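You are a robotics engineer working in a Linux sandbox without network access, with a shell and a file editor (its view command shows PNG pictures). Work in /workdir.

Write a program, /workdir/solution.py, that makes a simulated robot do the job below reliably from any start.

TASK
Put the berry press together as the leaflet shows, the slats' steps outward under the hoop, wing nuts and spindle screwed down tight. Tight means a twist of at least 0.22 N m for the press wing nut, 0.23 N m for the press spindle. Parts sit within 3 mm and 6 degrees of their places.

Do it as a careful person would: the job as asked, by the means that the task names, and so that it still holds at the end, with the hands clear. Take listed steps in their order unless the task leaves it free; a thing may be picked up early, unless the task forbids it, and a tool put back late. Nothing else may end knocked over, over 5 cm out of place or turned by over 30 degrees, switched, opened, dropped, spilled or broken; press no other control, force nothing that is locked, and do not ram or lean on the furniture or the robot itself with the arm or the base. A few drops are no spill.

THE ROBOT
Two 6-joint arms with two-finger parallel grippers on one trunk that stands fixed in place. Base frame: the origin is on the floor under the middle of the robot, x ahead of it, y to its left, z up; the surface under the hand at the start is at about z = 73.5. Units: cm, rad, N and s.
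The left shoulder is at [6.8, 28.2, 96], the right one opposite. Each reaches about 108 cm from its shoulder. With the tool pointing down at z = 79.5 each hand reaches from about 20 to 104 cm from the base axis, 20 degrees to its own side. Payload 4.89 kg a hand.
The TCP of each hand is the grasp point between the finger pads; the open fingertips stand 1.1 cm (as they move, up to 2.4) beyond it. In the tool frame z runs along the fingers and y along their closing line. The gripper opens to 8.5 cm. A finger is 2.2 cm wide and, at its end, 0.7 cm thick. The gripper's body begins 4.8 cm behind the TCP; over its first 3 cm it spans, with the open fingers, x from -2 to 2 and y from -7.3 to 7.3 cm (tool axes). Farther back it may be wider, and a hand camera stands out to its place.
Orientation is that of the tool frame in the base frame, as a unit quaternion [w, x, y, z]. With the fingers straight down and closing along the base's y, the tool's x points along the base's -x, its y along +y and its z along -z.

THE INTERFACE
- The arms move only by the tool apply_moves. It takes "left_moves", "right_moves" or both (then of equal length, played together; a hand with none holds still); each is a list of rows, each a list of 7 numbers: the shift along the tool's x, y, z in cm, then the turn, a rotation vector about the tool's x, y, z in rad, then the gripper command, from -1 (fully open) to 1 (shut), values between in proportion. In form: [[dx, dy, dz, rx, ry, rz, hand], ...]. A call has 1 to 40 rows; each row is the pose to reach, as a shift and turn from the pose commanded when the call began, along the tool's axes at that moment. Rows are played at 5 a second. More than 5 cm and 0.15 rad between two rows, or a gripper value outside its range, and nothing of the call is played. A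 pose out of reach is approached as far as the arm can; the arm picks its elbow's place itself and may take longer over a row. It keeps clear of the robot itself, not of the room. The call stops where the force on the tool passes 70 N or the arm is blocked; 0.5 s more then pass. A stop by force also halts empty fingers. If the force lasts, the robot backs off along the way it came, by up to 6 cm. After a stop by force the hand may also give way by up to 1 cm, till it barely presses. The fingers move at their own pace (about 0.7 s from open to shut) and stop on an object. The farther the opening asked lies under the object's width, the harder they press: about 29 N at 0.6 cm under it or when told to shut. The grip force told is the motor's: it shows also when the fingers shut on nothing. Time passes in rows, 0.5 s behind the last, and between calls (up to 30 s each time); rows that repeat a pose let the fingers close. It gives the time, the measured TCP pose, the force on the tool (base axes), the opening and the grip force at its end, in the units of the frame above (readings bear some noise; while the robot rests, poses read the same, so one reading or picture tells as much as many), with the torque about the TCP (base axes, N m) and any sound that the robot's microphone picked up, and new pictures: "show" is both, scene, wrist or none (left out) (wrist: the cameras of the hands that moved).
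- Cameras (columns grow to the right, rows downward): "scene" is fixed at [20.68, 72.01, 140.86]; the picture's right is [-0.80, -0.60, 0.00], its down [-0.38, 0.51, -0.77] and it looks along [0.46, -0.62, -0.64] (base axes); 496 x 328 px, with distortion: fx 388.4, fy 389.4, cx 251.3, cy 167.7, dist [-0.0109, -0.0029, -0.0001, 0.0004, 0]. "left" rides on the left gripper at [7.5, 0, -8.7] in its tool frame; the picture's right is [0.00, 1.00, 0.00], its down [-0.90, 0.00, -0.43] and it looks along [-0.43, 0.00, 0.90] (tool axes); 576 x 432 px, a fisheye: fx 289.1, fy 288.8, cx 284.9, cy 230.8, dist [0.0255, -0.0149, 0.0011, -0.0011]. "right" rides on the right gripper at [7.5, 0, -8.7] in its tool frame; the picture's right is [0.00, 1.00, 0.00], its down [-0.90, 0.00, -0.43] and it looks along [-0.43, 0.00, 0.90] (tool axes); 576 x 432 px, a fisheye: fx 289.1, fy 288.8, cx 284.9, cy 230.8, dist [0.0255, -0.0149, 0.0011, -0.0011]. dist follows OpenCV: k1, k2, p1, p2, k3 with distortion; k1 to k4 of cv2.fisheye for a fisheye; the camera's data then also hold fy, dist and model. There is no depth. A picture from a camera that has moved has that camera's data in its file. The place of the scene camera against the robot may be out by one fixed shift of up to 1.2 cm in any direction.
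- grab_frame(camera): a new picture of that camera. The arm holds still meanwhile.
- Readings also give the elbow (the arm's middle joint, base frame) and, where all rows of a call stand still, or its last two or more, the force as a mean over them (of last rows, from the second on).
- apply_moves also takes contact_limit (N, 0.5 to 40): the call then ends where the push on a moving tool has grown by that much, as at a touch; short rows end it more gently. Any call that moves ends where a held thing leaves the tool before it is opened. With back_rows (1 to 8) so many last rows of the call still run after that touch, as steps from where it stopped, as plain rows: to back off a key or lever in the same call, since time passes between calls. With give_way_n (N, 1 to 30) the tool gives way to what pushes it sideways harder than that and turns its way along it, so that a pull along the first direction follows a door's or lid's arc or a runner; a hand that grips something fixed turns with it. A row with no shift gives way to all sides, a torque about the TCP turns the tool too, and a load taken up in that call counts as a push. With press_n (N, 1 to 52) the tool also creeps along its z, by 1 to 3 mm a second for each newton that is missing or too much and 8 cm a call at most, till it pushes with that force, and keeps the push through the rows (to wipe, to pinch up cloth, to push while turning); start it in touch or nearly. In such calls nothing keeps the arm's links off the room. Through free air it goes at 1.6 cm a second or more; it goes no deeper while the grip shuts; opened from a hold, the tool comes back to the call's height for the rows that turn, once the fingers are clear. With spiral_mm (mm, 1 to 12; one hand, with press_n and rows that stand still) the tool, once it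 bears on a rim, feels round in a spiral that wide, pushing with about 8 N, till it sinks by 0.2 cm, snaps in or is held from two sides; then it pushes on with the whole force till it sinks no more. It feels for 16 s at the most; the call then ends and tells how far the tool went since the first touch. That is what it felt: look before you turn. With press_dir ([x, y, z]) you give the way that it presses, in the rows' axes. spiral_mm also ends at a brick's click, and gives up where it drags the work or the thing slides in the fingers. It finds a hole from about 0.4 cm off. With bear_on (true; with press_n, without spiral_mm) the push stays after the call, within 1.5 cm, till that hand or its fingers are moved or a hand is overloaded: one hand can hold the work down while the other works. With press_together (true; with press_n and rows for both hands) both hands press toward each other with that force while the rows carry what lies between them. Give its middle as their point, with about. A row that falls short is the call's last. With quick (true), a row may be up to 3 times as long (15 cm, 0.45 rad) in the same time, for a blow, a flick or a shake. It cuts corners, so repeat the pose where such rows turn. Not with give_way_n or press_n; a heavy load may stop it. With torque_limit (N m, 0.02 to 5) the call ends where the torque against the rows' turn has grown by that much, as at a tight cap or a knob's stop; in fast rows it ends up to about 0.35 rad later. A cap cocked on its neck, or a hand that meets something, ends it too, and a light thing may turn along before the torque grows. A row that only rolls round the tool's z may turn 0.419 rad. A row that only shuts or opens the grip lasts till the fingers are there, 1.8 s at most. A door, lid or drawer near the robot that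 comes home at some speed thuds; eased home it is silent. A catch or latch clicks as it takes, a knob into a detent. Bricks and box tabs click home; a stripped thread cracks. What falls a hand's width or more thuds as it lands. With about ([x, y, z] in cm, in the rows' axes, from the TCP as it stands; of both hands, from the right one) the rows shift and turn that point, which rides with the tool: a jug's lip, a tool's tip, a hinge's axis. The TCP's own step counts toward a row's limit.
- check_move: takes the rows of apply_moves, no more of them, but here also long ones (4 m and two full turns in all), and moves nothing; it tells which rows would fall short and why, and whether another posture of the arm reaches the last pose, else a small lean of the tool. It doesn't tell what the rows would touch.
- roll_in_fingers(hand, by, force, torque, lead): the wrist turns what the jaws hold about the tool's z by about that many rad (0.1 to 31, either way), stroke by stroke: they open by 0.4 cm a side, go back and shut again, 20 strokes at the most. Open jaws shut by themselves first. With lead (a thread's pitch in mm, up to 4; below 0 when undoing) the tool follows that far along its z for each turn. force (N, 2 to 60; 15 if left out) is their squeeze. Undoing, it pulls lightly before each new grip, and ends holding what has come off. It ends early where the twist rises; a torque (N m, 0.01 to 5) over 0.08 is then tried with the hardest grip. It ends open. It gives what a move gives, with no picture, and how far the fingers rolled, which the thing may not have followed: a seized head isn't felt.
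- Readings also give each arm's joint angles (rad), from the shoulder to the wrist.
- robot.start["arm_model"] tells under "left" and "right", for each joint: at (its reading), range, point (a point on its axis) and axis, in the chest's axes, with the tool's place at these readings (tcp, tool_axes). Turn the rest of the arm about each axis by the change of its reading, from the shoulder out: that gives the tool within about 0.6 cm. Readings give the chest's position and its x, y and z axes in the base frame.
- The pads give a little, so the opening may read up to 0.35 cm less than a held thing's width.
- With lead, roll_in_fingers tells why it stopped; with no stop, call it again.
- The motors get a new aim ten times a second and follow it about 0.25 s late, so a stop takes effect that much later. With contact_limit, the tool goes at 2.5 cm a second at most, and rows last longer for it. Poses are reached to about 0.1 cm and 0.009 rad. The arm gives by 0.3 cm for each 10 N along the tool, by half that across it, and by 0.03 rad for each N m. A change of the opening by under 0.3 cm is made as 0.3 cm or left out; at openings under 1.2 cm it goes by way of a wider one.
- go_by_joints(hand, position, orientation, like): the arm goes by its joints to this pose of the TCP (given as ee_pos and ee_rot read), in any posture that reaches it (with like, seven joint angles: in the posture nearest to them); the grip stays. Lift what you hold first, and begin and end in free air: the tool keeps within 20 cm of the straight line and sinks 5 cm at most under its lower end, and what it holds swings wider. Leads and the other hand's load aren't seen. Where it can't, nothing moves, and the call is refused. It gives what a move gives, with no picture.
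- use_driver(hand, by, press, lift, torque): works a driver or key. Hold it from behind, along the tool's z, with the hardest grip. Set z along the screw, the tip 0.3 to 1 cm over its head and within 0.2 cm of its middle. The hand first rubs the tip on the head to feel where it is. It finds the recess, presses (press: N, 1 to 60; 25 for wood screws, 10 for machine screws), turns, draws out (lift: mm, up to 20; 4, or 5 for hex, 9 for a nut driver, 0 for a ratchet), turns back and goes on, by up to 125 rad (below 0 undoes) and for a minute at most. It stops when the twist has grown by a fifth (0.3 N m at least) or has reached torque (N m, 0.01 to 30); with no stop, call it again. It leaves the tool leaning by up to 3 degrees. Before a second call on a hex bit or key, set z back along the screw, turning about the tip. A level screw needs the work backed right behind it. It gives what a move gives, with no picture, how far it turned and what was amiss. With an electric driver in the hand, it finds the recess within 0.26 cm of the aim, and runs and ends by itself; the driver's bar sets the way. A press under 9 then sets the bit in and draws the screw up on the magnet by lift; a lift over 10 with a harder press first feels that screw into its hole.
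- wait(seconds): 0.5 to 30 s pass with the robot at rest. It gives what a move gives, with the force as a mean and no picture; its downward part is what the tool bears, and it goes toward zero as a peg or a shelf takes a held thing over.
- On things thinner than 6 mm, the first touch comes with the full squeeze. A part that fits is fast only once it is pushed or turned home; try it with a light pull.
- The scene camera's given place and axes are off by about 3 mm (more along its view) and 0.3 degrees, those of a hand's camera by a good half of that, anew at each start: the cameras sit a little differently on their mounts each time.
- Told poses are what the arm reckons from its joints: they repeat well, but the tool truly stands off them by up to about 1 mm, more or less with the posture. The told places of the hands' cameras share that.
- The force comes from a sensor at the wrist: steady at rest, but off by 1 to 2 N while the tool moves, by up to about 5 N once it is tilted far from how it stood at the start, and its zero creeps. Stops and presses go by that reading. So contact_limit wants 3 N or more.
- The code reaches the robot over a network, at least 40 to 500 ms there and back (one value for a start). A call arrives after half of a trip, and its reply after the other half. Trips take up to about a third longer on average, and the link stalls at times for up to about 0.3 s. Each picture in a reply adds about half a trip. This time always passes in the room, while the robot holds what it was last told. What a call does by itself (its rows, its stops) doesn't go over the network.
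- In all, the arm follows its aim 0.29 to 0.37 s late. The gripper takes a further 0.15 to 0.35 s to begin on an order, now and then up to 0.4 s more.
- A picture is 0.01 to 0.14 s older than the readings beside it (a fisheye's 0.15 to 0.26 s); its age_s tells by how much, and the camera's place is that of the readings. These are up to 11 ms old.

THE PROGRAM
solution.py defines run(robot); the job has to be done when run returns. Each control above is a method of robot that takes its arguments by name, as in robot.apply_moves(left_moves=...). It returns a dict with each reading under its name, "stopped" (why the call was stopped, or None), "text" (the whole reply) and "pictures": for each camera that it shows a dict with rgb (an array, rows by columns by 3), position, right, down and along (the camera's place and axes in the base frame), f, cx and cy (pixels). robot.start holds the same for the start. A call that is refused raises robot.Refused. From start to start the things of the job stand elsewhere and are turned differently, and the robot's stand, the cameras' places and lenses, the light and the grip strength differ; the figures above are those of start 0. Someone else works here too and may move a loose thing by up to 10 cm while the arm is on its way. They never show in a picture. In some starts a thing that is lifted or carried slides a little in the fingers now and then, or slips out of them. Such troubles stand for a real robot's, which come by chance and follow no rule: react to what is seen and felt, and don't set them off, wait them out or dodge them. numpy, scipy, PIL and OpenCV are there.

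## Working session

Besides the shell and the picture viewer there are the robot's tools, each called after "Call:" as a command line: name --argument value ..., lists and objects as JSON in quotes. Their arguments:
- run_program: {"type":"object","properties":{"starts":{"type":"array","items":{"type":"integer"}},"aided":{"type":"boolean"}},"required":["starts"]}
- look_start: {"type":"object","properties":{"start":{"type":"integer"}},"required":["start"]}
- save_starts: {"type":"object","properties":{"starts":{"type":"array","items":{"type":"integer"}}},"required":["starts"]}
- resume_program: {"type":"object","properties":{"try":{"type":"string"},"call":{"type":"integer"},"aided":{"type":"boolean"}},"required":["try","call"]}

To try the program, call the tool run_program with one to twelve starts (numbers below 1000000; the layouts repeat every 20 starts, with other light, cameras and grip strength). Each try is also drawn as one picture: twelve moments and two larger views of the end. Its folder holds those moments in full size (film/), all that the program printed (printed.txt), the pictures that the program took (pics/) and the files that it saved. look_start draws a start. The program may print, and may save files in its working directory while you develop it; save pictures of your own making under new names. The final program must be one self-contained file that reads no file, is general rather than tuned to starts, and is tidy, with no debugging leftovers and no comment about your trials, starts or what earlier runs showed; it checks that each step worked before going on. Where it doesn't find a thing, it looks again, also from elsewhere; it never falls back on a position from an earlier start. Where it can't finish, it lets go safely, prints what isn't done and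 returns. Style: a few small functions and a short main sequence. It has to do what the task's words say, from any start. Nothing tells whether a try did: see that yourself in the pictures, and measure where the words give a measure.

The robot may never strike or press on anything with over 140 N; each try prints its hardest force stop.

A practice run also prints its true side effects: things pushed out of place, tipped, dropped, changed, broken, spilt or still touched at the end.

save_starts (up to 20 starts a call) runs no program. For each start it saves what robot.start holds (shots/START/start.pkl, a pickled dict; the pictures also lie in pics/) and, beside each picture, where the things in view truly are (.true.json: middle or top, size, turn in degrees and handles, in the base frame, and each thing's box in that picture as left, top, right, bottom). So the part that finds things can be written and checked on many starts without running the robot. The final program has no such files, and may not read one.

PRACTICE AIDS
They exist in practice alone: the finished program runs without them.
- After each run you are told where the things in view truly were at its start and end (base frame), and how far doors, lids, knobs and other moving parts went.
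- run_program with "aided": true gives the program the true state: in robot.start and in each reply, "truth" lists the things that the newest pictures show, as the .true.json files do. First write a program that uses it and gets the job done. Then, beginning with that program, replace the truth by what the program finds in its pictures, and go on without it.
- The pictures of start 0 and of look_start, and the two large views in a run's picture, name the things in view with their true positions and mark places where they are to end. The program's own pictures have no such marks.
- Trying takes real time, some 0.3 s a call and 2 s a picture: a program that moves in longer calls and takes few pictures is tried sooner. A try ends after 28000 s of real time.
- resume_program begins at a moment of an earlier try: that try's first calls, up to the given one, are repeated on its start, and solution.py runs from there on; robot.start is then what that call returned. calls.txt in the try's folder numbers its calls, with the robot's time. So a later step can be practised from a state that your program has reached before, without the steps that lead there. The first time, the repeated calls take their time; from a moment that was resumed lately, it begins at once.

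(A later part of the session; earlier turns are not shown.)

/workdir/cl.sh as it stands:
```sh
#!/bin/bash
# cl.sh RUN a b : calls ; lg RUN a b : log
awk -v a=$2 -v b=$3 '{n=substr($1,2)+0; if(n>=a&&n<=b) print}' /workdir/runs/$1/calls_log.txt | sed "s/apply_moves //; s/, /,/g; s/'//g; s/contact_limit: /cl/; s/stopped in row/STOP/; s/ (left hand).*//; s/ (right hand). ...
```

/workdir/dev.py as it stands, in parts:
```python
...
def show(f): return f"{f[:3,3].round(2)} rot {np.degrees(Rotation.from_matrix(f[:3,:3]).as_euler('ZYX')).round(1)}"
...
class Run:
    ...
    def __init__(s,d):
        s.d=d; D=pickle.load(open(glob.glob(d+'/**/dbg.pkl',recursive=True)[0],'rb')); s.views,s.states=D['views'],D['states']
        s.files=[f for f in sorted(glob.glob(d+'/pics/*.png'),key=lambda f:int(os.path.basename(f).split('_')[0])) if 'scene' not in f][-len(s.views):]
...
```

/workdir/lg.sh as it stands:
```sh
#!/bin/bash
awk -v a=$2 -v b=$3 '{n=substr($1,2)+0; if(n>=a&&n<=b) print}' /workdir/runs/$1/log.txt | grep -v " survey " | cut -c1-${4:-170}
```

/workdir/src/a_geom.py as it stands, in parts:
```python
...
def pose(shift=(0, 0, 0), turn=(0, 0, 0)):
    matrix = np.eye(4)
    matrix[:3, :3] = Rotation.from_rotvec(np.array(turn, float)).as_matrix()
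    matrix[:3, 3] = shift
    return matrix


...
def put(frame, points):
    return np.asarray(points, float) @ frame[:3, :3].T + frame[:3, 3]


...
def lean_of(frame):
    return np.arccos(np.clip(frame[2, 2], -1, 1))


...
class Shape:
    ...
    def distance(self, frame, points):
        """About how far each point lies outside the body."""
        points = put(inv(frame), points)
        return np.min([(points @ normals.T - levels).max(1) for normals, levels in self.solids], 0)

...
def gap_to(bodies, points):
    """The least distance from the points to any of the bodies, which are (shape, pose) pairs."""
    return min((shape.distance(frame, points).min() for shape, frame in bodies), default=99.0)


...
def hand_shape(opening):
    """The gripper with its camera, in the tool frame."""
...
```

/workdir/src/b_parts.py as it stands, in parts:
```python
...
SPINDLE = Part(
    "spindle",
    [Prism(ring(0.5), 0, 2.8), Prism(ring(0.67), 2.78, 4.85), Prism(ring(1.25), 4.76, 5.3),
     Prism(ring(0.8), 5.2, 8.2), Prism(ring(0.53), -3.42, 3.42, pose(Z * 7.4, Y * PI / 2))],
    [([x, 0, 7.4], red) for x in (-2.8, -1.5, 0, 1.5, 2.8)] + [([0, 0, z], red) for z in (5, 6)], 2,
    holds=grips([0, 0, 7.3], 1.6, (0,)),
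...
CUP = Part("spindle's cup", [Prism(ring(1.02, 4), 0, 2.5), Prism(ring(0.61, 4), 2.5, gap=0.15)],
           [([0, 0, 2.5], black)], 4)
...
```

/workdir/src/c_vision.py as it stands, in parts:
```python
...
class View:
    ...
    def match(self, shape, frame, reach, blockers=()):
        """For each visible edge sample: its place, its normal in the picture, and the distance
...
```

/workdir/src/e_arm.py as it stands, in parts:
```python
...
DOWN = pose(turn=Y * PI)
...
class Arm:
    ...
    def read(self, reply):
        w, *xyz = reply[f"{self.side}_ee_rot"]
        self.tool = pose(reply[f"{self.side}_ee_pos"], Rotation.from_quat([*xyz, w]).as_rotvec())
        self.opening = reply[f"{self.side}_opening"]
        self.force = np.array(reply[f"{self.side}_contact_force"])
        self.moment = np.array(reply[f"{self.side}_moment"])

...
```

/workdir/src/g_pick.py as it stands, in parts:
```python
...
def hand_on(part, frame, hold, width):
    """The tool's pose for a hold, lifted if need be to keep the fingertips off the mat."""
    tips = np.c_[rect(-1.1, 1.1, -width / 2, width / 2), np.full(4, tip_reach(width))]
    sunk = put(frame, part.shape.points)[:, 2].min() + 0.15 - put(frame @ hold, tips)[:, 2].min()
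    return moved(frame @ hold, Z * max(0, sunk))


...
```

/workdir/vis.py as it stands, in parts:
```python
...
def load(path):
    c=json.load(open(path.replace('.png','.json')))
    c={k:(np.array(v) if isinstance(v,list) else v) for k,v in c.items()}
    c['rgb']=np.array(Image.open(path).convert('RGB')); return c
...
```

```bash
cd /workdir && cat > /tmp/t.py <<'E'
exec(open('dev.py').read())
import re
def P(a,b): return pose(np.array(a.split(),float),Rotation.from_euler('ZYX',np.array(b.split(),float),degrees=True).as_rotvec())
for h,w,c in SPINDLE.spare_holds[:18:1]:
    if c>0: print(show(h),[round(float(min(gap_to([(hand_shape(o),h)],SPINDLE.shape.points[SPINDLE.shape.points[:,2]>6.5]),9)),2) for o in (2.5,4.3)],end=' ; ')
print()
for d in sorted(glob.glob('runs/03[67]_*')):
    D=pickle.load(open(d+'/dbg.pkl','rb')); L=open(d+'/log.txt').read().splitlines()
    for i,l in enumerate(L):
        m=re.match(r'c(\d+) v\d+ PLAN spindle \S+ False (\w+) \[(.*?)\]r\[(.*?)\]',l)
        if not m: continue
        s=[x for x in L[i+1:i+4] if ' sight ' in x]; g=[x for x in L[i+1:i+5] if 'gripped' in x]
        if not s or not g: continue
        hold=P(m[3],m[4]); m2=re.search(r'\[(.*?)\]r\[(.*?)\]',s[0]); f=P(m2[1],m2[2])
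        st=D['states'][int(m[1])]; base=np.array(st['base']); cup=[np.array(x) for n,x in st['loose'] if n=='CUP']
        tool=hand_on(SPINDLE,f,hold,2.5); H=hand_shape(4.3); hp=put(tool,H.points)
        bar=put(f,[[3.42,0,7.4],[-3.42,0,7.4]])[:,2]-base[2,3]
        print(d[5:],m[2][0],m[4],'| rise %.0f'%np.degrees(np.arcsin(-f[2,2])),'bar',bar.round(1),'low %.2f'%(put(f,SPINDLE.shape.points)[:,2].min()-base[2,3]),'tips %.2f'%(hp[:,2].min()-base[2,3]),'cupgap',[round(float(H.distance(tool,put(c,CUP.shape.points)).min()),2) for c in cup],'lean %.0f'%np.degrees(lean_of(tool@DOWN)),g[0].split('gripped')[1].split('d[')[0],g[0].split(']')[-2])
E
python3 - < /tmp/t.py; ./cl.sh 037_start10 524 527; ./cl.sh 037_start15 503 506;./cl.sh 037_start15 530 535; ./cl.sh 037_start21 544 547
```

```text
[0.   1.56 5.82] rot [ 90.   51.6 180. ] [0.45, 0.57] ; [0.   1.56 5.82] rot [ -90.   -51.6 -180. ] [0.45, 0.57] ; [0.   1.7  5.41] rot [ 90.   65.9 180. ] [0.51, 0.88] ; [0.   1.7  5.41] rot [ -90.   -65.9 -180. ] [0.51, 0.88] ; [0.   1.74 4.98] rot [  90.    80.2 -180. ] [0.66, 1.05] ; [0.   1.74 4.98] rot [-90.  -80.2 180. ] [0.66, 1.05] ; [-0.39  1.51  5.82] rot [104.3  51.6 180. ] [0.25, 0.12] ; [-0.39  1.51  5.82] rot [-75.7 -51.6 180. ] [0.25, 0.12] ; [-0.42  1.65  5.41] rot [104.3  65.9 180. ] [0.51, 0.54] ; [-0.42  1.65  5.41] rot [-75.7 -65.9 180. ] [0.51, 0.54] ; [-0.43  1.69  4.98] rot [ 104.3   80.2 -180. ] [0.66, 0.91] ; [-0.43  1.69  4.98] rot [-75.7 -80.2 180. ] [0.66, 0.91] ; [0.39 1.51 5.82] rot [ 75.7  51.6 180. ] [0.25, 0.12] ; [0.39 1.51 5.82] rot [-104.3  -51.6 -180. ] [0.25, 0.12] ; [0.42 1.65 5.41] rot [ 75.7  65.9 180. ] [0.51, 0.54] ; [0.42 1.65 5.41] rot [-104.3  -65.9 -180. ] [0.51, 0.54] ; [0.43 1.69 4.98] rot [ 75.7  80.2 180. ] [0.66, 0.91] ; [0.43 1.69 4.98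] rot [-104.3  -80.2  180. ] [0.66, 0.91] ; 
036_start19 r -90. 51.6 180. | rise -3 bar [0.8 1. ] low -0.47 tips -0.19 cupgap [1.59] lean 36  [-0.06 0.02 0.06]  2.60 [-1.5 1.1 2.5
036_start6 l -104.3 51.6 -180. | rise 5 bar [1.2 1. ] low 0.07 tips -0.07 cupgap [1.03] lean 46  [0. -0.11 0.01]  2.56 [-1.3 4.9 -1.3
036_start7 r 75.7 51.6 180. | rise 8 bar [1.  0.8] low -0.02 tips -0.08 cupgap [1.22] lean 48  [0.07 0.05 0.23]  2.59 [2.2 0.4 -3.7
036_start9 r -90. -51.6 -180. | rise -1 bar [1.2 0.8] low -0.28 tips -0.04 cupgap [1.68] lean 38  [0.06 0.12 0.25]  2.61 [3. 1.3 7.2
037_start10 r 75.7 51.6 180. | rise -10 bar [1.4 0.2] low -0.90 tips -0.60 cupgap [5.1] lean 29  [-0. 0.04 0.68]  4.32 [1.3 -0.4 3.1
037_start10 r 90. 51.6 180. | rise -9 bar [1.3 0.3] low -0.85 tips -0.79 cupgap [6.45] lean 30  [0.06 0.09 0.33]  2.55 [-1.2 3.3 12.
037_start10 r 75.7 51.6 180. | rise 0 bar [ 0.9 -0.1] low -0.86 tips -0.73 cupgap [5.34] lean 39  [-0.02 -0.07 -0.01]  2.55 [1.5 -0.3 3.1
037_start11 l -75.7 51.6 180. | rise 7 bar [1.3 0.6] low -0.02 tips 0.01 cupgap [1.72] lean 46  [0.01 0.08 0.07]  2.57 [0.9 -0.6 -0.1
037_start12 r 104.3 51.6 180. | rise 7 bar [0.1 1.9] low -0.45 tips 0.29 cupgap [-0.06] lean 46  [-0.03 -0.01 -0.04]  2.55 [1. -2.2 2.4
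037_start15 r 90. 51.6 180. | rise 10 bar [-0.5  2.2] low -0.95 tips -0.61 cupgap [0.78] lean 53  [0.02 -0.01 0.65]  4.28 [2.3 1.4 2.9
037_start15 r -90. 51.6 180. | rise 11 bar [ 2.2 -0.4] low -0.88 tips -0.53 cupgap [0.75] lean 53  [-0.19 0.07 0.43]  2.60 [2. 1. 1.6
037_start16 r 75.7 51.6 180. | rise 6 bar [ 2.2 -0. ] low -0.53 tips 0.21 cupgap [1.55] lean 45  [0.04 -0.02 0.04]  2.55 [1.5 -2.1 -0.1
037_start18 r 104.3 51.6 180. | rise 6 bar [1.3 1.1] low 0.11 tips -0.02 cupgap [0.77] lean 46  [0.06 -0.04 0.05]  2.57 [-3. -1.6 5.
037_start21 r -90. 51.6 180. | rise 8 bar [-0.3  2. ] low -0.75 tips -0.54 cupgap [0.39] lean 50  [0.04 0.01 0.6]  4.28 [-0.2 -1.1 0.7
037_start21 r -90. 51.6 180. | rise 9 bar [-0.1  2.1] low -0.65 tips -0.39 cupgap [0.52] lean 51  [0.13 0.02 0.49]  2.60 [0.5 -1. 0.4
037_start23 r 90. 51.6 180. | rise -3 bar [0.8 1. ] low -0.51 tips -0.21 cupgap [0.78] lean 35  [0.15 0.18 0.35]  2.56 [7. 1.3 7.4
037_start26 r -90. -65.9 -180. | rise 8 bar [0.6 1.6] low 0.04 tips 0.16 cupgap [1.12] lean 33  [0.13 0.11 0.05]  2.58 [1.3 0.4 0.6
c525 t1334.7 right n1 {} p[80.58,-39.34,79.84] q-0.588 f[1.0,-0.6,2.0] m[0.22,-0.02,-0.08] o4.32 g0.0 
c526 t1337.5 right n9 {cl6} p[80.57,-39.38,77.05] q-0.59 f[1.0,-0.1,3.5] m[0.2,-0.05,-0.05] o4.32 g0.5 STOP 9
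c527 t1338.9 right n2 {cl8} p[80.55,-39.38,77.06] q-0.585 f[1.3,-0.4,3.1] m[0.28,-0.01,-0.09] o4.32 g0.2 STOP 2
c504 t1232.5 right n1 {} p[58.97,-39.08,81.42] q1.625 f[2.6,1.0,0.1] m[-0.13,0.32,0.02] o4.28 g0.0 
c505 t1236.0 right n12 {cl6} p[59.0,-39.1,77.51] q1.627 f[2.6,1.8,1.6] m[-0.28,0.35,0.02] o4.28 g0.0 STOP 12
c506 t1237.6 right n2 {cl8} p[59.03,-39.12,77.49] q1.621 f[2.3,1.4,2.9] m[-0.25,0.31,0.0] o4.28 g0.0 STOP 2
c531 t1346.5 right n1 {} p[58.67,-38.94,81.43] q1.635 f[3.0,0.5,1.3] m[-0.22,0.38,0.07] o4.28 g0.0 
c532 t1350.1 right n12 {cl6} p[58.71,-39.0,77.47] q1.635 f[2.6,1.1,2.8] m[-0.18,0.27,0.01] o4.28 g0.0 STOP 12
c533 t1351.7 right n2 {cl8} p[58.79,-39.06,77.37] q1.637 f[2.1,1.1,3.1] m[-0.23,0.3,0.0] o4.32 g0.1 STOP 2
c534 t1353.9 right n3 {} p[58.7,-39.02,77.31] q1.632 f[2.0,1.0,1.6] m[-0.23,0.37,0.03] o2.6 g43.1 
c535 t1356.7 right n9 {cl7} p[58.74,-38.95,80.83] q1.634 f[2.1,0.9,-0.8] m[-0.16,0.27,-0.05] o2.6 g42.6 
c545 t1301.3 right n1 {} p[62.87,-36.73,81.36] q0.305 f[0.2,-1.3,0.8] m[0.05,0.02,0.03] o4.28 g0.0 
c546 t1304.7 right n12 {cl6} p[62.8,-36.74,77.42] q0.305 f[0.2,-0.9,1.5] m[0.1,0.07,0.08] o4.28 g0.2 STOP 12
c547 t1306.1 right n2 {cl8} p[62.79,-36.74,77.42] q0.305 f[-0.2,-1.1,0.7] m[0.12,0.03,0.03] o4.28 g0.7 STOP 2
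```

```bash
cd /workdir && ./lg.sh 037_start17 88 150 150 | grep -v placed; echo; ./lg.sh 037_start22 192 212 150| grep -v placed; echo; ./lg.sh 037_start23 110 138 150 | grep -v placed
```

```text
c88 v33 slip? [0.04 -0.01 -0.05]d[-0.1 0.2 -0.2] 0.72
c88 v33 held [0. -0.02 0.]d[-0. 0. -0.] 0.70 1.07
c90 v34 slip? [0.13 0.11 0.08]d[-0.7 0.3 0.2] 0.58
c90 v34 held [0.13 0.11 0.08]d[-0.7 0.3 0.2] 0.58 1.07
c90 v34 base [0.05 0.02 0.]d[0. -0. 0.] 0.70
c90 v34 miss [0.22 0.05 -12.43]d[-0.1 -0.8 0.3] lag [0.01 0.01 0.06]d[-0.2 0.1 -0.]
c92 v35 base [0.03 0. 0.]d[0. -0. -0.1] 0.71
c92 v35 miss [-0.04 -0.01 -0.03]d[0. 0.1 -0.4] lag [0.05 0.01 0.03]d[-0. -0.1 0.2]
c94 v35 lowered [-0.04 -0.09 1.63]d[-0.2 -0.1 -0.1] [-0.6 -1. 0.5] [0.03 0.03 0.01]
c96 v35 lowered [0.09 0.08 1.76]d[-0. -0.1 -0.1] [-0.2 -0.9 0.] [0.14 -0.04 0.01]
c98 v35 lowered [-0.03 -0.02 1.64]d[0.2 0.2 0.4] [1.1 -1.7 0.2] [0.09 0.02 -0.01]
c100 v35 lowered [-0.02 -0.02 0.86]d[-0.2 -0.1 -0.1] [0.5 -1.9 0.6] [0.17 0.05 0.02]
c101 v35 lowered [-0.02 -0.03 0.52]d[-0.2 -0.1 -0.1] [0.2 -1.8 1.6] [0.14 0.12 0.01]
c102 v35 lowered [-0.01 -0.02 0.51]d[-0.3 -0.1 -0.1] [-0.1 -2.2 1.2] [0.1 0.11 0.01]
c104 v35 lowered [0.02 0.04 0.51]d[0.3 -0.1 0.1] [0.4 -2. 0.5] [0.18 0.1 -0.01]
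c105 v35 lowered [-0.02 -0.01 0.52]d[-0.2 0. 0.2] [0.6 -1.3 0.3] [0.15 0.05 0.]
c107 v35 lowered [0.04 0.06 0.5]d[-0.1 -0.2 0.2] [0.3 -1. 0.1] [0.12 0. 0.]
c108 v35 lowered [-0. -0.01 0.49]d[0.1 0.1 -0.3] [0.4 -1.1 0.6] [0.16 -0.14 -0.01]
c110 v35 lowered [-0.04 -0.03 0.45]d[0.2 0.1 0.1] [0.5 -1.2 0.9] [0.19 0.01 0.]
c111 v35 lowered [0.02 0.05 0.46]d[0.1 -0.1 0.1] [0. -0.8 0.6] [0.07 -0.04 0.]
c111 v35 TROUBLE the slat does not go all the way down
c111 v35 set down slat 0.00 [47.46 -11.48 74.33]r[-135. 0. 0.]
c113 v35 lowered [-0.04 0.13 0.55]d[-0.2 0. 0.1] [0.1 -0.5 -0.2] [0.05 0. -0.01]
c114 v35 lowered [0. 0.08 0.54]d[-0.1 -0.1 0.] [0.3 -0.4 0.2] [0.08 0.04 0.]
c123 v38 base [-0.14 -0.05 0.]d[-0. -0. 0.4] 0.76
c137 v44 strays hoop [0.49, 0.0]
c137 v44 at hoop [-11.84 31.81 0.84]r[116.8 0.6 -0.2] 0.49
c137 v44 PLAN slat 0.35 True left [0. 0. 8.15]r[-90. 0. 180.] 1.10
c142 v46 sight slat left [62.55 29.27 74.36]r[-179.8 -0.1 -0.] [-0.03 0.08 0.01]d[0.1 0.1 1.7] 0.53
c145 v46 gripped [0.01 0.01 0.07]d[0.2 0.3 -0.5] 1.11 [0.5 -1.5 0.]
c147 v47 slip? [-2.63 0.03 -0.47]d[-0.2 -22. 0.] 0.29
c147 v47 held [-2.63 0.03 -0.47]d[-0.2 -22. 0.] 0.29 0.63
c148 v47 TEXT ['heard: thud', 'stopped in row 22 (left hand): the held thing left the tool; the commanded pose is now the measured one']
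c148 v47 TROUBLE the slat slipped out of the fingers

c192 v60 gripped [-0.09 0.07 -0.05]d[-0.2 -0. 0.4] 1.12 [0.2 0.1 0.4]
c194 v61 slip? [0.06 -0.02 -0.13]d[0.3 -0.6 0.2] 0.80
c194 v61 held [0.06 -0.02 -0.13]d[0.3 -0.6 0.2] 0.80 1.08
c196 v62 slip? [-0.03 -0.06 0.21]d[0.2 -0.3 -0.1] 0.64
c196 v62 held [-0.03 -0.06 0.21]d[0.2 -0.3 -0.1] 0.64 1.08
c196 v62 base [-0.04 0.02 -0.]d[-0. 0. 0.4] 0.74
c196 v62 miss [-0.03 -0.04 -12.24]d[0. 0.1 -0.1] lag [-0.06 0.07 0.01]d[-0.1 0.2 0.5]
c198 v63 base [0.02 0.05 -0.]d[-0. 0. -0.1] 0.72
c198 v63 miss [0.05 -0. 0.06]d[0. 0.1 -0.2] lag [-0.05 0.06 -0.06]d[-0. -0.1 0.1]
c200 v63 lowered [-0.02 -0.01 0.78]d[-0. -0.1 0.2] [-0.1 0.3 0.2] [-0.04 -0.01 0.01]
c201 v63 lowered [-0.01 -0.03 0.41]d[-0. -0.1 0.2] [0.5 -0.1 0.3] [-0.03 0.05 0.01]
c202 v63 lowered [-0.01 -0.03 0.41]d[0. 0. 0.2] [-0.1 -0.4 0.7] [0.03 -0.01 -0.01]
c204 v63 lowered [0.02 0.01 0.37]d[0. 0. -0.1] [0.4 -0.3 0.5] [0. 0.01 0.02]
c205 v63 lowered [0.03 0.02 0.38]d[0. 0. -0.1] [0.3 -0.4 0.3] [0.03 0.01 0.03]
c207 v63 lowered [0.05 -0.04 0.35]d[-0.1 -0. 0.1] [0.3 -0.6 1.5] [0.01 0.01 0.01]
c208 v63 lowered [-0.02 -0.02 0.36]d[-0.1 0.1 0.1] [0.8 -0.8 0.6] [0. 0.01 0.]
c210 v63 lowered [0.04 -0.04 0.32]d[0.1 -0.1 -0.1] [0.3 -0.5 0.7] [0.01 -0.01 0.]
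c211 v63 lowered [0.05 -0.01 0.32]d[0. 0. -0.1] [0. 0.2 0.3] [-0.01 -0.06 0.]
c211 v63 TROUBLE the slat does not go all the way down
c211 v63 set down slat 0.01 [47.89 -2.21 74.32]r[44.2 0. 0.]

c110 v42 strays spindle [0.55, 0.2, 0.02]
c110 v42 at spindle [-2.09 -49.33 0.27]r[-158.2 -1. 87.] 0.55
c110 v42 strays slat [0.74, 0.73, 0.73, 0.7, 0.66, 0.34, 0.34, 0.34, 0.33, 0.32, 0.31]
c110 v42 PLAN slat 0.34 True left [0. 0. 8.15]r[-90. 0. 180.] 1.10
c115 v44 sight slat left [72.54 39.14 74.2]r[-180. -0.1 0.] [0. -0.07 0.01]d[0. 0.2 -1.4] 0.64
c118 v44 gripped [-0.06 -0.03 -0.02]d[-0.1 -0.2 -0.2] 1.07 [0.9 -0.2 -0.1]
c120 v45 slip? [0.02 -0.01 -0.08]d[-0.2 -0. -0.1] 0.79
c120 v45 held [-0.01 -0.02 -0.]d[-0.1 0. -0.] 0.76 1.07
c122 v46 slip? [-0.01 0.06 0.09]d[-0.3 -0.7 0.1] 0.70
c122 v46 held [-0.01 0.06 0.09]d[-0.3 -0.7 0.1] 0.70 1.07
c122 v46 base [-0.01 0. 0.]d[0. -0. 0.1] 0.78
c122 v46 miss [0.01 -0.02 -12.38]d[-0.7 0.1 0.3] lag [0.04 -0.02 0.02]d[-0. 0.1 -0.]
c124 v47 base [0.01 0.01 0.]d[0. -0. -0.1] 0.76
c124 v47 miss [-0.05 -0.03 -0.05]d[0.1 0.1 -0.1] lag [0.04 0.03 0.05]d[-0.1 -0.1 -0.]
c126 v47 lowered [0.03 -0.04 0.78]d[-0.1 -0.1 0.1] [0.7 -0.2 -0.1] [0.04 0.11 0.02]
c127 v47 lowered [0.03 -0.01 0.44]d[-0.1 -0.1 0.1] [0.5 -0.3 0.7] [0.02 0. 0.]
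c128 v47 lowered [0.06 -0.04 0.44]d[-0.1 -0.2 0.1] [1. -0.6 0.6] [0.05 0.04 -0.01]
c130 v47 lowered [0. -0.01 0.43]d[0.1 -0.1 -0.1] [0.7 -0.6 -0.1] [0.05 0.06 -0.01]
c131 v47 lowered [0. -0.01 0.43]d[0.2 0. -0.1] [2.3 -1.2 -0.5] [-0.01 0.03 0.01]
c133 v47 lowered [0. -0.03 0.43]d[0.1 0.1 0.1] [0.8 -0.6 0.3] [-0.02 0.03 -0.02]
c134 v47 lowered [-0. -0.01 0.42]d[-0.2 -0.1 0.1] [1.4 -0.8 0.6] [-0.03 0.08 -0.01]
c136 v47 lowered [-0.01 0.02 0.4]d[0.2 0. -0.1] [0.7 -1.4 0.4] [0.06 0.07 0.]
c137 v47 lowered [-0.02 0.02 0.4]d[-0.2 -0.1 0.3] [1.5 -0.6 -0.1] [-0.04 0.1 -0.01]
c137 v47 TROUBLE the slat does not go all the way down
c137 v47 set down slat 0.01 [57.49 14.54 74.17]r[-90.1 0. 0.]
```

```bash
cd /workdir && ./lg.sh 037_start20 193 264 150 | grep -v " hoop [-0-9]" ; grep " hoop [-0-9]" runs/037_start20/log.txt | head -40 | awk '{printf "%s/%s ", $4,$5}'; echo; ./lg.sh 037_start21 193 300 150 | grep -v " hoop [-0-9]" | grep -E "hoop|TROUBLE|miss|held|gripped" | head -24; grep " hoop [-0-9]" runs/037_start21/log.txt | awk '{printf "%s/%s ", $4,$5}'
```

```text
c193 v65 base [-0. -0.04 0.]d[0. -0. 0.1] 0.76
c193 v65 miss [-0.04 -0. -0.04]d[0.4 -0.1 -0.2] lag [0.05 0. 0.04]d[-0.4 0.1 0.4]
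c195 v65 lowered [0.03 -0.11 0.8]d[-0.4 0.1 0.2] [0.8 0. 0.1] [0.01 0.16 0.01]
c196 v65 lowered [0.02 -0.12 0.03]d[-0.3 0.2 0.2] [0.3 -0.1 0.5] [0.09 0.03 0.]
c199 v66 base [-0.02 0. 0.]d[0. -0. -0.1] 0.74
c199 v66 placed 7 slat [-0.07 -0.02 -0.] 2.26 0.69 1.00
c203 v68 sight hoop left [56.73 39.16 74.84]r[-12.7 2.7 -3.1] [0.01 -0. 0.07]d[-0.5 -0.4 -0.1] 0.44
c206 v68 gripped [0.02 0.06 0.1]d[0.3 -0.1 -0.1] 1.20 [0.8 -0.6 -0.1]
c208 v69 slip? [-0.06 -0.05 0.02]d[0.1 -0. -0.3] 0.57
c208 v69 held [-0.03 -0.05 0.]d[0. -0. -0.1] 0.55 1.20
c210 v70 slip? [-0.02 0.01 0.02]d[0. 0.4 0.1] 0.61
c210 v70 held [-0.01 0.01 0.01]d[-0. -0. 0.] 0.61 1.20
c210 v70 base [0.02 0.1 0.]d[0. -0. 0.3] 0.70
c210 v70 miss [-0.02 -0.03 -5.1]d[-0.2 0. 0.3] lag [0.03 0.11 -0.02]d[0.2 -0. 0.1]
c212 v71 base [0.02 -0.04 0.]d[0. -0. -0.] 0.66
c212 v71 miss [-0.02 -0.14 0.04]d[-0.2 0. 0.2] lag [0.04 0.06 -0.04]d[0.2 -0. -0.3]
c233 v72 base [0.01 0. 0.]d[0. -0. -0.1] 0.69
c233 v72 placed 8 hoop [0.06 0.01 0.04] 0.69 0.30 0.47
c239 v75 base [-0.05 -0.05 0.]d[-0. -0. 0.] 0.71
c239 v75 placed 8 hoop [0.09 0.05 0.04] 0.18 0.25 0.38
c239 v75 TROUBLE the hoop does not sit in its place
c245 v78 base [0. 0.01 0.]d[-0. -0. -0.1] 0.69
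c245 v78 placed 0 slat [0.05 -0.04 0.2] 0.56 0.58 0.91
c245 v78 placed 1 slat [-0.12 -0.14 0.13] 2.51 0.68 1.00
c245 v78 placed 2 slat [-0.05 -0.08 0.18] 0.45 0.54 0.94
c245 v78 placed 3 slat [0.16 -0.08 0.14] 2.12 0.57 0.94
c245 v78 placed 4 slat [0.02 0.01 0.1] 0.16 0.58 0.94
c245 v78 placed 5 slat [-0.23 -0.19 0.13] 4.59 0.59 0.94
c245 v78 placed 6 slat [0.03 0.02 0.14] 0.37 0.62 1.00
c245 v78 placed 7 slat [0.02 0.07 0.11] 0.62 0.66 1.00
c245 v78 placed 8 hoop [0.07 0.05 0.06] 0.17 0.22 0.34
c258 v84 strays hoop [0.22]
c258 v84 strays slat [0.64, 0.54, 0.39, 0.33, 0.31, 0.31]
c258 v84 at slat [-3.69 -3.67 4.07]r[-134.9 -4.5 0.2] 0.64
c258 v84 PLAN slat 0.67 True left [0. 0. 8.15]r[-90. 0. 180.] 1.10
c263 v86 sight slat left [63.49 3.22 80.08]r[44.1 4.2 -1.7] [-0.29 0.41 1.81]d[7.6 11.6 178.7] 0.34
c263 v86 TROUBLE the slat is not where it was
hoop/0.47 1.65/-0.50 1.50/-0.80 1.35/-0.70 1.20/-0.20 1.05/0.40 0.90/0.50 0.75/0.00 0.60/1.10 0.45/0.40 0.30/1.20 0.15/2.00 0.08/2.10 0.01/1.40 -0.06/3.90 -0.06/3.20 -0.06/4.20 
c197 v68 sight hoop left [58.55 35.74 74.89]r[75.8 0.1 4.] [-0. 0.05 0.]d[1.1 -0.7 -0.1] 0.56
c200 v68 gripped [0.05 0.05 0.08]d[-0. -0. -0.5] 1.20 [-0.5 -0.8 0.1]
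c202 v69 held [0.1 0.03 0.02]d[-0.1 0.7 0.2] 0.59 1.20
c204 v70 held [-0.01 -0.03 0.01]d[0. -0. -0.1] 0.59 1.20
c204 v70 miss [0.06 0.13 -5.11]d[0.1 -0.2 0.2] lag [-0.06 -0.07 -0.03]d[-0.1 0.2 -0.2]
c206 v71 miss [0.07 0.04 -0.03]d[0.1 -0.2 0.1] lag [-0.04 -0.07 0.01]d[-0.1 0.2 -0.2]
c229 v72 placed 8 hoop [-0.25 0.01 0.] 0.50 0.54 0.89
c235 v75 placed 8 hoop [-0.26 0.01 0.02] 0.54 0.55 0.87
c235 v75 TROUBLE the hoop does not sit in its place
c241 v78 placed 8 hoop [-0.26 0.01 0.03] 0.37 0.52 0.81
c254 v84 strays hoop [0.52]
c254 v84 at hoop [-0.25 0.01 9.7]r[0. -0.4 -0.2] 0.52
c258 v86 sight hoop right [67.16 6.55 83.9]r[179.9 -0.2 0.5] [-0.11 0.1 -0.06]d[-0.4 0.6 0.1] 0.45
c261 v86 gripped [-0.05 -0.06 -0.02]d[0.1 0.2 -0.1] 1.20 [0. 0.6 0.5]
c275 v87 placed 8 hoop [0.08 -0.11 -0.06] 0.38 0.46 0.73
c282 v89 gripped [-0.02 -0.06 -0.1]d[-0.1 0.4 -0.1] 2.21 [-0.4 0.8 0.6]
c284 v90 held [-0.02 -0.01 -0.]d[0. -0. -0.] 0.61 2.21
c286 v91 held [-0.01 0.02 -0.]d[-0. -0. -0.] 0.59 2.21
c286 v91 miss [0.07 0.08 -5.26]d[0.1 -0.3 0.2] lag [0.01 -0.07 -0.05]d[-0.1 0.3 -0.1]
c288 v92 miss [-0.01 0.06 0.05]d[0.1 -0.3 0.2] lag [0.05 -0.03 -0.05]d[-0.1 0.3 -0.2]
hoop/0.54 1.65/-0.30 1.50/0.20 1.35/-0.30 1.20/-0.60 1.05/-0.20 0.90/0.60 0.75/1.30 0.60/2.30 0.60/-1.00 0.45/0.90 0.30/-0.80 0.15/0.80 0.08/0.70 0.01/3.90 0.01/0.80 -0.06/4.50 -0.06/4.20 -0.06/3.70 hoop/1.20 0.50/1.50 0.35/1.10 0.20/2.00 0.13/0.70 0.06/2.40 0.06/1.20 -0.01/3.30 -0.01/3.90 -0.01/3.80 
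```

```bash
cd /workdir && ./lg.sh 037_start22 520 590 150 | grep -vE "placed| twist" | tail -42; ./cl.sh 037_start22 548 562; echo; ./lg.sh 037_start10 575 692 150 | grep -vE "placed| twist" | head -40;  grep "placed 9" runs/037_start23/log.txt
```

```text
c520 v127 lowered [0.01 0. 1.64]d[0.2 0. 0.2] [-1.2 -0.1 2.3] [0.01 -0.16 0.01]
c522 v127 lowered [-0.02 -0.02 1.64]d[-0.1 0.1 -0.3] [-1.5 -0.1 2.8] [0. -0.17 0.]
c524 v128 slip? [0.14 -0.01 0.01]d[-0. 4. -0.2] 0.37
c524 v128 held [0. -0.01 0.]d[-0. -0. -0.] 0.32 1.76
c524 v128 base [0.02 -0.01 -0.]d[-0. 0. 0.] 0.76
c524 v128 miss [0.05 -0.05 -0.82]d[0.1 -0.1 0.3] lag [-0.02 0.03 0.02]d[-0.1 0.1 -0.3]
c526 v129 base [-0.02 0.01 0.]d[-0. 0. -0.] 0.75
c526 v129 miss [0.02 -0.06 0.01]d[0.1 -0.1 -0.3] lag [-0.04 0.07 -0.01]d[-0.1 0.1 0.3]
c528 v129 lowered [-0.02 0.05 1.63]d[-0.1 0.1 0.3] [-1.7 -0.6 3.5] [0.09 -0.22 0.01]
c530 v129 lowered [-0.04 0.04 1.62]d[0. -0.6 -0.2] [-1.6 -0.7 2.6] [0.07 -0.21 0.]
c532 v129 lowered [0.07 -0.04 1.62]d[-0.1 0.1 -0.2] [-1.3 0.3 2.2] [-0.04 -0.17 0.02]
c534 v129 lowered [-0.06 0.03 1.64]d[-0.1 0.1 0.3] [-1.6 0.4 2.5] [-0.06 -0.22 0.01]
c536 v129 lowered [0.01 -0.05 1.63]d[0.4 -0.1 -0.2] [-1.1 0.2 2.5] [-0.03 -0.12 0.02]
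c538 v129 lowered [0.02 0.04 1.63]d[-0.1 0.1 0.3] [-1.2 0.3 2.2] [-0.04 -0.17 0.02]
c540 v129 lowered [-0.01 -0.06 1.62]d[-0.1 0.1 -0.2] [-1.9 -0.3 2.8] [0.05 -0.26 0.]
c542 v129 lowered [-0.08 0.07 1.61]d[0.2 -0.1 0.3] [-1.2 -0.5 2.6] [0.09 -0.13 0.01]
c544 v129 lowered [0.11 -0.02 1.62]d[-0.1 0.1 -0.2] [-1. -0.2 2.2] [0.04 -0.14 0.01]
c546 v130 slip? [0.64 -0.02 0.15]d[-0. -2.5 -0.1] 0.37
c546 v130 held [0.64 -0.02 0.15]d[-0. -2.5 -0.1] 0.37 1.76
c546 v130 base [0.01 0.02 -0.]d[-0. 0. 0.1] 0.79
c546 v130 miss [-0.55 0.03 -0.58]d[-0. -2.7 0.2] lag [-0.07 0.01 -0.08]d[-0.1 0.1 -0.2]
c548 v131 base [-0.01 -0.02 0.]d[-0. -0. -0.] 0.75
c548 v131 miss [0.04 -0.01 0.03]d[0.1 0.3 0.1] lag [-0.07 -0. -0.04]d[-0.1 -0.3 -0.2]
c550 v131 lowered [-0.09 -0.01 1.38]d[-0.1 -0.2 -0.1] [-1. 0.4 2.8] [-0.04 -0.06 -0.01]
c552 v131 lowered [0.05 -0. 1.42]d[-0.1 -0.2 -0.1] [-0.9 -0.2 2.5] [0.03 -0.1 0.01]
c554 v131 lowered [-0.03 -0.02 1.15]d[0.2 0.1 0.4] [-1.7 0. 2.2] [-0.03 -0.22 0.02]
c555 v131 lowered [-0.04 -0.01 0.91]d[0.2 0.1 0.4] [-1.5 -0.1 2.5] [-0.01 -0.1 -0.01]
c556 v131 stroke 0.20 0.20 [4.1 -4.7 1.] [-0.03 -0.28 -0.01] 1.67
c560 v131 TROUBLE the fingers missed the wing nut
c569 v134 base [-0.09 -0.08 -0.]d[-0. 0. -0.5] 0.75
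c582 v140 strays hoop [0.46]
c582 v140 at hoop [-0.12 0.2 9.56]r[-0.5 -1.1 -2.] 0.46
c582 v140 strays wing nut [0.54, 0.31, 0.29, 0.22, 0.21, 0.18]
c582 v140 at wing nut [0.43 -6.14 5.34]r[-82.9 -0.1 121.3] 0.54
c582 v140 PLAN hoop 1.45 True right [6.9 -0. 2.6]r[180. 0. 180.] 1.20
c586 v142 sight hoop right [62.77 5.69 83.97]r[178.2 2.1 1.] [-0.02 -0.02 0.09]d[0.9 -1. -0.1] 0.55
c589 v142 gripped [-0.05 0.06 0.11]d[0.4 0.1 0.3] 1.21 [-0.9 0.2 2.1]
c549 t1212.9 right n1 {} p[61.7,-3.15,93.92] q-2.676 f[-1.2,0.3,2.1] m[-0.05,-0.13,0.0] o1.76 g27.1 
c550 t1215.7 right n10 {cl4} p[61.66,-3.18,93.13] q-2.676 f[-1.0,0.4,2.8] m[-0.04,-0.06,-0.01] o1.76 g27.0 STOP 10
c551 t1216.7 right n1 {} p[61.83,-2.92,93.96] q-2.674 f[-1.5,-1.1,1.4] m[0.15,-0.18,-0.02] o1.76 g26.6 
c552 t1219.4 right n10 {cl4} p[61.81,-2.92,93.17] q-2.674 f[-0.9,-0.2,2.5] m[0.03,-0.1,0.01] o1.67 g27.0 STOP 10
c553 t1220.4 right n1 {} p[61.58,-3.04,94.01] q-2.684 f[-1.3,-0.2,1.2] m[0.05,-0.15,-0.03] o1.67 g26.8 
c554 t1223.2 right n10 {cl4} p[61.57,-3.03,92.91] q-2.684 f[-1.7,0.0,2.2] m[-0.03,-0.22,0.02] o1.67 g26.8 
c555 t1225.0 right n10 {cl4} p[61.56,-3.02,92.67] q-2.684 f[-1.5,-0.1,2.5] m[-0.01,-0.1,-0.01] o1.67 g27.2 STOP 6
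c556 t1231.8 right n30 {press_n: 4,torque_limit: 0.15} p[63.46,-4.34,91.96] q1.522 f[2.4,-4.7,3.2] m[-0.03,-0.28,-0.01] o1.67 g26.6 
c557 t1234.0 right n3 {} p[63.47,-4.38,91.92] q1.525 f[-1.3,-0.9,2.1] m[0.12,-0.18,0.0] o5.28 g0.1 
c558 t1235.0 right n1 {} p[62.48,-2.8,91.73] q1.525 f[-0.8,-1.0,2.6] m[0.15,-0.1,0.01] o5.28 g0.1 
c559 t1237.4 right n8 {} p[62.5,-2.8,91.76] q-1.627 f[-1.1,0.1,2.8] m[0.0,-0.16,-0.01] o5.28 g0.0 
c560 t1239.3 right n3 {} p[62.5,-2.8,91.76] q-1.625 f[-1.2,0.0,2.9] m[0.0,-0.17,-0.01] o2.84 g26.7 
c561 t1241.1 right n3 {} p[62.49,-2.8,91.76] q-1.625 f[-1.0,0.0,2.7] m[0.01,-0.13,-0.01] o3.72 g0.0 
c562 t1242.7 right n4 {} p[62.49,-2.78,96.23] q-1.623 f[-1.5,-0.2,1.6] m[0.04,-0.2,0.01] o3.72 g0.1 

c579 v142 strays spindle [0.63, 0.63, 0.63, 0.32, 0.27, 0.21]
c579 v142 at spindle [1.78 -49.88 0.52]r[124. -8.7 90.6] 0.53
c579 v142 PLAN spindle 16.23 False right [0.39 1.51 5.82]r[75.7 51.6 180.] 2.50
c583 v144 sight spindle right [75.05 -44.08 74.73]r[125. -8.7 90.4] [-0. -0.08 -0.09]d[0.1 -0.2 0.4] 0.61
c586 v144 gripped [-0.02 -0.07 -0.01]d[-0.1 0.2 0.1] 2.55 [1.5 -0.3 3.1]
c588 v145 slip? [-0.06 0.01 -0.07]d[-0. 0.9 0.] 0.56
c588 v145 held [-0.06 0.01 -0.07]d[-0. 0.9 0.] 0.56 2.55
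c588 v145 set down spindle 3.40 [72.73 5.85 86.79]r[90.6 -0. 0.]
c590 v146 slip? [0.04 -0.01 -0.07]d[0.1 1.4 -0.1] 0.63
c590 v146 held [-0. -0.01 -0.]d[0. 0. -0.] 0.57 2.55
c590 v146 base [0.06 -0.05 0.]d[-0. 0. 0.8] 0.63
c590 v146 miss [0.1 0.03 -1.66]d[0. -0.1 0.7] lag [-0.03 -0.07 -0.05]d[-0. 0.1 0.1]
c592 v147 base [0.03 -0. 0.]d[-0. 0. 0.1] 0.69
c592 v147 miss [0.04 0.04 0.06]d[0.1 -0.1 0.3] lag [0. -0.02 -0.06]d[-0.1 0.1 -0.2]
c594 v147 lowered [-0.02 -0.07 2.96]d[-0.1 0.1 -0.3] [0.3 0.1 -0.6] [0.09 -0.06 0.18]
c596 v147 lowered [-0.03 -0.01 2.98]d[-0.2 -0.1 0.2] [0.3 0. -0.7] [0.06 -0.05 0.15]
c598 v147 lowered [0.08 0.01 2.81]d[0.3 -0.2 0.2] [0.3 0.1 -2.7] [0.05 0. 0.1]
c600 v147 lowered [-0.04 -0.02 2.27]d[0. 0. -0.3] [-0.3 0.2 -2.1] [0.06 0.02 0.15]
c601 v147 lowered [0.01 -0.06 0.22]d[-0. -0.1 -0.3] [-1. -0.4 -5.5] [0.07 -0.03 0.13]
c603 v147 PLAN spindle -0.05 True right [0. 0. 8.84]r[0. 0. 180.] 1.60
c607 v149 sight spindle right [72.81 5.46 87.05]r[-89.2 -2.9 0.6] [0.09 -0.39 0.26]d[-2.8 -0.6 -0.4] 0.55
c610 v149 gripped [0.01 0. 0.]d[0. 0.2 0.1] 1.59 [0.6 -0.4 0.7]
c611 v149 lowered [-0.01 0. 2.24]d[0. 0.2 0.1] [1. -0.1 1.5] [0.08 0.06 0.06]
c612 v149 stroke 2.06 2.06 [-2.5 12.5 3.4] [0.35 0.14 0.09] 1.59
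c617 v149 TEXT ['stopped in row 5 (right hand): the torque grew by the amount asked; the commanded pose is now the measured one']
c677 v149 stroke 1.76 1.90 [7. -1.3 -0.2] [0.03 -0.29 0.14] 1.59
c682 v149 stroke 1.46 1.61 [-10.9 -8.8 3.6] [-0.07 0.24 0.23] 1.59
c686 v149 TROUBLE the fingers missed the spindle
c689 v149 TROUBLE the right arm fell short of its goal
c691 v149 TROUBLE the left arm fell short of its goal
c471 v153 placed 9 plunger [0.04 0.03 -0.2] 1.01 0.36 1.00
```

```bash
cd /workdir && cat > /tmp/t.py <<'E'
import re,glob,collections,numpy as np
S=collections.defaultdict(list)
for d in sorted(glob.glob('runs/03[67]_*')):
    L=open(d+'/log.txt').read().splitlines(); last=''
    for l in L:
        m=re.match(r'c(\d+) v\d+ placed (\d+) (.*?) \[(.*?)\] (\S+) (\S+) (\S+)',l)
        if m:
            c=float(m[7]); miss=np.array(m[4].split(),float)
            first=re.search(' lowered | twist | hoop [-0-9]',last) is not None
            S[m[3],first].append((float(m[6])/max(c,1e-3),c,np.hypot(*miss[:2]),abs(miss[2]),float(m[5]),d[5:],m[1]))
        if ' base ' not in l: last=l
for k,v in sorted(S.items()):
    a=np.array([x[:5] for x in v])
    if k[1]: print(k,len(v),'edge',np.percentile(a[:,0],[0,10,50]).round(2),'col',np.percentile(a[:,1],[0,10,50]).round(2),'miss',np.percentile(a[:,2],[50,90,100]).round(2),'z',a[:,3].max(),'lean',np.percentile(a[:,4],[50,90,100]).round(1))
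for k in (('slat',False),('hoop',False),('plunger',False),('beam',False)):
    v=[x for x in S[k] if x[1]>0.04]; print(k,len(S[k]))
    H=collections.Counter((round(x[0]*10)/10,round(x[1]*5)/5) for x in v); print(sorted(H.items()))
E
python3 - < /tmp/t.py
```

```text
('beam', True) 14 edge [0.71 0.76 0.85] col [0.96 0.99 1.  ] miss [0.06 0.1  0.12] z 0.12 lean [0.2 0.4 0.7]
('hoop', True) 19 edge [0.52 0.56 0.6 ] col [0.47 0.74 0.89] miss [0.08 0.17 0.25] z 0.18 lean [0.4 1.1 1.2]
('pillar', True) 28 edge [0.68 0.73 0.82] col [0.99 1.   1.  ] miss [0.07 0.11 0.16] z 0.09 lean [0.2 0.3 0.4]
('plunger', True) 13 edge [0.65 0.66 0.7 ] col [1. 1. 1.] miss [0.09 0.14 0.16] z 0.09 lean [0.2 0.4 0.4]
('slat', True) 131 edge [0.58 0.63 0.72] col [0.83 0.98 1.  ] miss [0.08 0.15 0.25] z 0.16 lean [0.5 2.  2.4]
('spindle', True) 9 edge [0.53 0.54 0.57] col [1. 1. 1.] miss [0.07 0.13 0.15] z 0.03 lean [0.  0.  0.1]
('wing nut', True) 27 edge [0.61 0.65 0.7 ] col [0.93 1.   1.  ] miss [0.05 0.08 0.09] z 0.04 lean [0. 0. 0.]
('slat', False) 380
[((0.3, 0.2), 1), ((0.4, 0.0), 2), ((0.4, 0.2), 11), ((0.4, 0.4), 10), ((0.4, 0.6), 5), ((0.5, 0.2), 12), ((0.5, 0.4), 14), ((0.5, 0.6), 23), ((0.5, 0.8), 3), ((0.6, 0.8), 20), ((0.6, 1.0), 143), ((0.7, 0.8), 12), ((0.7, 1.0), 122), ((0.8, 1.0), 2)]
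('hoop', False) 92
[((0.5, 0.8), 1), ((0.6, 0.4), 2), ((0.6, 0.6), 2), ((0.6, 0.8), 31), ((0.6, 1.0), 8), ((0.7, 0.4), 1), ((0.7, 0.8), 1)]
('plunger', False) 2
[((0.3, 1.0), 1), ((0.4, 1.0), 1)]
('beam', False) 4
[((0.2, 0.6), 1), ((0.2, 0.8), 3)]
```

```bash
cd /workdir && grep -n "wing nut" runs/037_start22/log.txt | grep -v survey | head -4 | cut -c1-150; ./lg.sh 037_start22 500 519 150 | grep -vE "placed| twist"; echo; for s in 11 12 16 18 21; do grep -h "placed 9" runs/037_start$s/log.txt; done; echo; cat > /tmp/t.py <<'E'
import re,glob,collections,numpy as np
for d in sorted(glob.glob('runs/03[67]_*')):
    L=open(d+'/log.txt').read().splitlines(); part=''; out=[]
    for i,l in enumerate(L):
        m=re.search(r'PLAN (.*?) [-0-9]',l)
        if m: part=m[1]
        m=re.match(r'c(\d+) v\d+ held \[(.*?)\]d\[(.*?)\] (\S+) (\S+)',l)
        if m:
            s=re.match(r'c(\d+) v\d+ slip\? \[(.*?)\]d\[(.*?)\] (\S+)',L[i-1])
            sh=np.array(s[2].split(),float); tu=np.array(s[3].split(),float)
            if np.abs(sh).max()>0.3 or np.abs(tu).max()>3.5 or float(m[4])<0.42: out.append(f'c{m[1]} {part[:4]} {sh[[0,2]]} {tu[1]} {s[4]}/{m[4]}')
    print(d[5:],'; '.join(out[:9]))
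E
python3 - < /tmp/t.py
```

```text
302:c405 v116 PLAN wing nut 1.33 True left [0. 0. 2.78]r[0. 0. 180.] 1.80
303:c409 v118 sight wing nut left [51.71 -22.91 74.33]r[96.1 0. 0.] [0.01 -0.04 -0.]d[-0. -0. -0.1] 0.77
344:c498 v122 placed 13 wing nut [-0.03 -0.02 0.] 0.01 0.70 1.00
345:c498 v122 PLAN wing nut 1.46 True right [0. 0. 2.78]r[0. 0. 180.] 1.80
c503 v124 sight wing nut right [53.63 -11.37 74.32]r[-108.7 0. 0.] [-0.03 0.03 0.]d[-0. -0. 0.4] 0.78
c506 v124 gripped [0.13 -0.11 0.01]d[-0.3 -0. 0.5] 1.80 [-0.7 -0.5 2.8]
c508 v125 slip? [-0.08 0.02 -0.02]d[0. -0.3 0.2] 0.66
c508 v125 held [-0.08 0.02 -0.02]d[0. -0.3 0.2] 0.66 1.80
c510 v126 slip? [0.38 -0.01 0.08]d[-0. -0.7 -0.1] 0.37
c510 v126 held [0.38 -0.01 0.08]d[-0. -0.7 -0.1] 0.37 1.76
c510 v126 base [0.01 -0. -0.]d[-0. 0. -0.] 0.75
c510 v126 miss [-0.35 -0.02 -0.79]d[-0.3 -0.6 -0.3] lag [-0.03 0.01 0.07]d[0.3 -0.2 0.2]
c512 v127 base [-0. -0. -0.]d[-0. 0. 0.] 0.76
c512 v127 miss [-0.02 0.02 -0.07]d[0.3 0.1 -0.3] lag [0.02 -0. 0.07]d[-0.3 -0.1 0.3]
c514 v127 lowered [0.03 -0.01 1.64]d[-0.3 -0.1 0.3] [-1.2 -0.5 2.8] [0.07 -0.18 0.02]
c516 v127 lowered [-0.01 0.04 1.64]d[0.4 0. 0.3] [-2.3 -0.4 3.1] [0.09 -0.3 -0.01]
c518 v127 lowered [-0.01 -0.05 1.62]d[-0.3 -0.1 -0.3] [-0.9 -0.5 2.1] [0.06 -0.15 0.01]

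c258 v78 placed 9 plunger [0.03 -0.08 -0.06] 0.25 0.71 1.00
c259 v78 placed 9 plunger [-0.14 -0.07 -0.02] 0.06 0.65 1.00
c358 v109 placed 9 plunger [0.01 0.01 -0.01] 0.38 0.70 1.00
c250 v78 placed 9 plunger [-0. -0.09 -0.] 0.04 0.68 1.00
c294 v93 placed 9 plunger [-0.04 -0.11 -0.02] 0.29 0.71 1.00

036_start19 
036_start6 c306 beam [0.04 0.38] -0.3 0.77/0.77
036_start7 c183 slat [-1.97 -0.25] -6.0 0.42/0.42
036_start9 c475 wing [ 0.01 -0.05] -3.4 0.31/0.30; c489 wing [ 0.05 -0.01] 0.3 0.28/0.28; c742 spin [-0.27 -0.32] -5.1 0.42/0.42
037_start10 c353 wing [-0.07  0.01] 0.1 0.32/0.29; c434 wing [-0.05 -0.03] -0.8 0.37/0.33; c556 spin [0.06 0.13] 0.1 0.41/0.41
037_start11 
037_start12 c346 wing [ 0.01 -0.08] -4.7 0.56/0.56
037_start15 c52 slat [0.42 0.56] -1.0 0.66/0.66; c208 hoop [-0.09  0.34] -1.2 0.60/0.60; c536 spin [-0.2   0.26] -4.8 0.30/0.30; c538 spin [-0.24  0.32] -3.3 0.40/0.34; c552 spin [-0.32  0.39] -4.5 0.45/0.45; c574 spin [ 0.13 -0.08] 2.1 0.39/0.37; c596 spin [ 0.11 -0.03] 0.4 0.37/0.37; c610 spin [ 0.16 -0.08] 0.8 0.38/0.36; c632 spin [-0.39  0.28] -5.4 0.39/0.35
037_start16 c617 spin [ 0.09 -0.03] 2.5 0.46/0.41
037_start17 c147 slat [-2.63 -0.47] -22.0 0.29/0.29
037_start18 
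037_start20 c291 slat [-0.16 -0.46] 5.1 0.40/0.40; c336 slat [-0.38 -0.18] -0.3 0.63/0.63
037_start21 c577 spin [-0.2   0.27] -4.2 0.36/0.34; c579 spin [-0.05  0.11] -0.7 0.35/0.34; c593 spin [-0.1   0.09] -0.9 0.37/0.32; c615 spin [-0.04  0.08] -0.9 0.38/0.35
037_start22 c71 slat [-0.05  0.34] -0.6 0.76/0.76; c394 beam [0.   0.37] -0.1 0.76/0.76; c510 wing [0.38 0.08] -0.7 0.37/0.37; c524 wing [0.14 0.01] 4.0 0.37/0.32; c546 wing [0.64 0.15] -2.5 0.37/0.37
037_start23 c88 slat [0.89 0.02] 4.6 0.43/0.43
037_start26 
```

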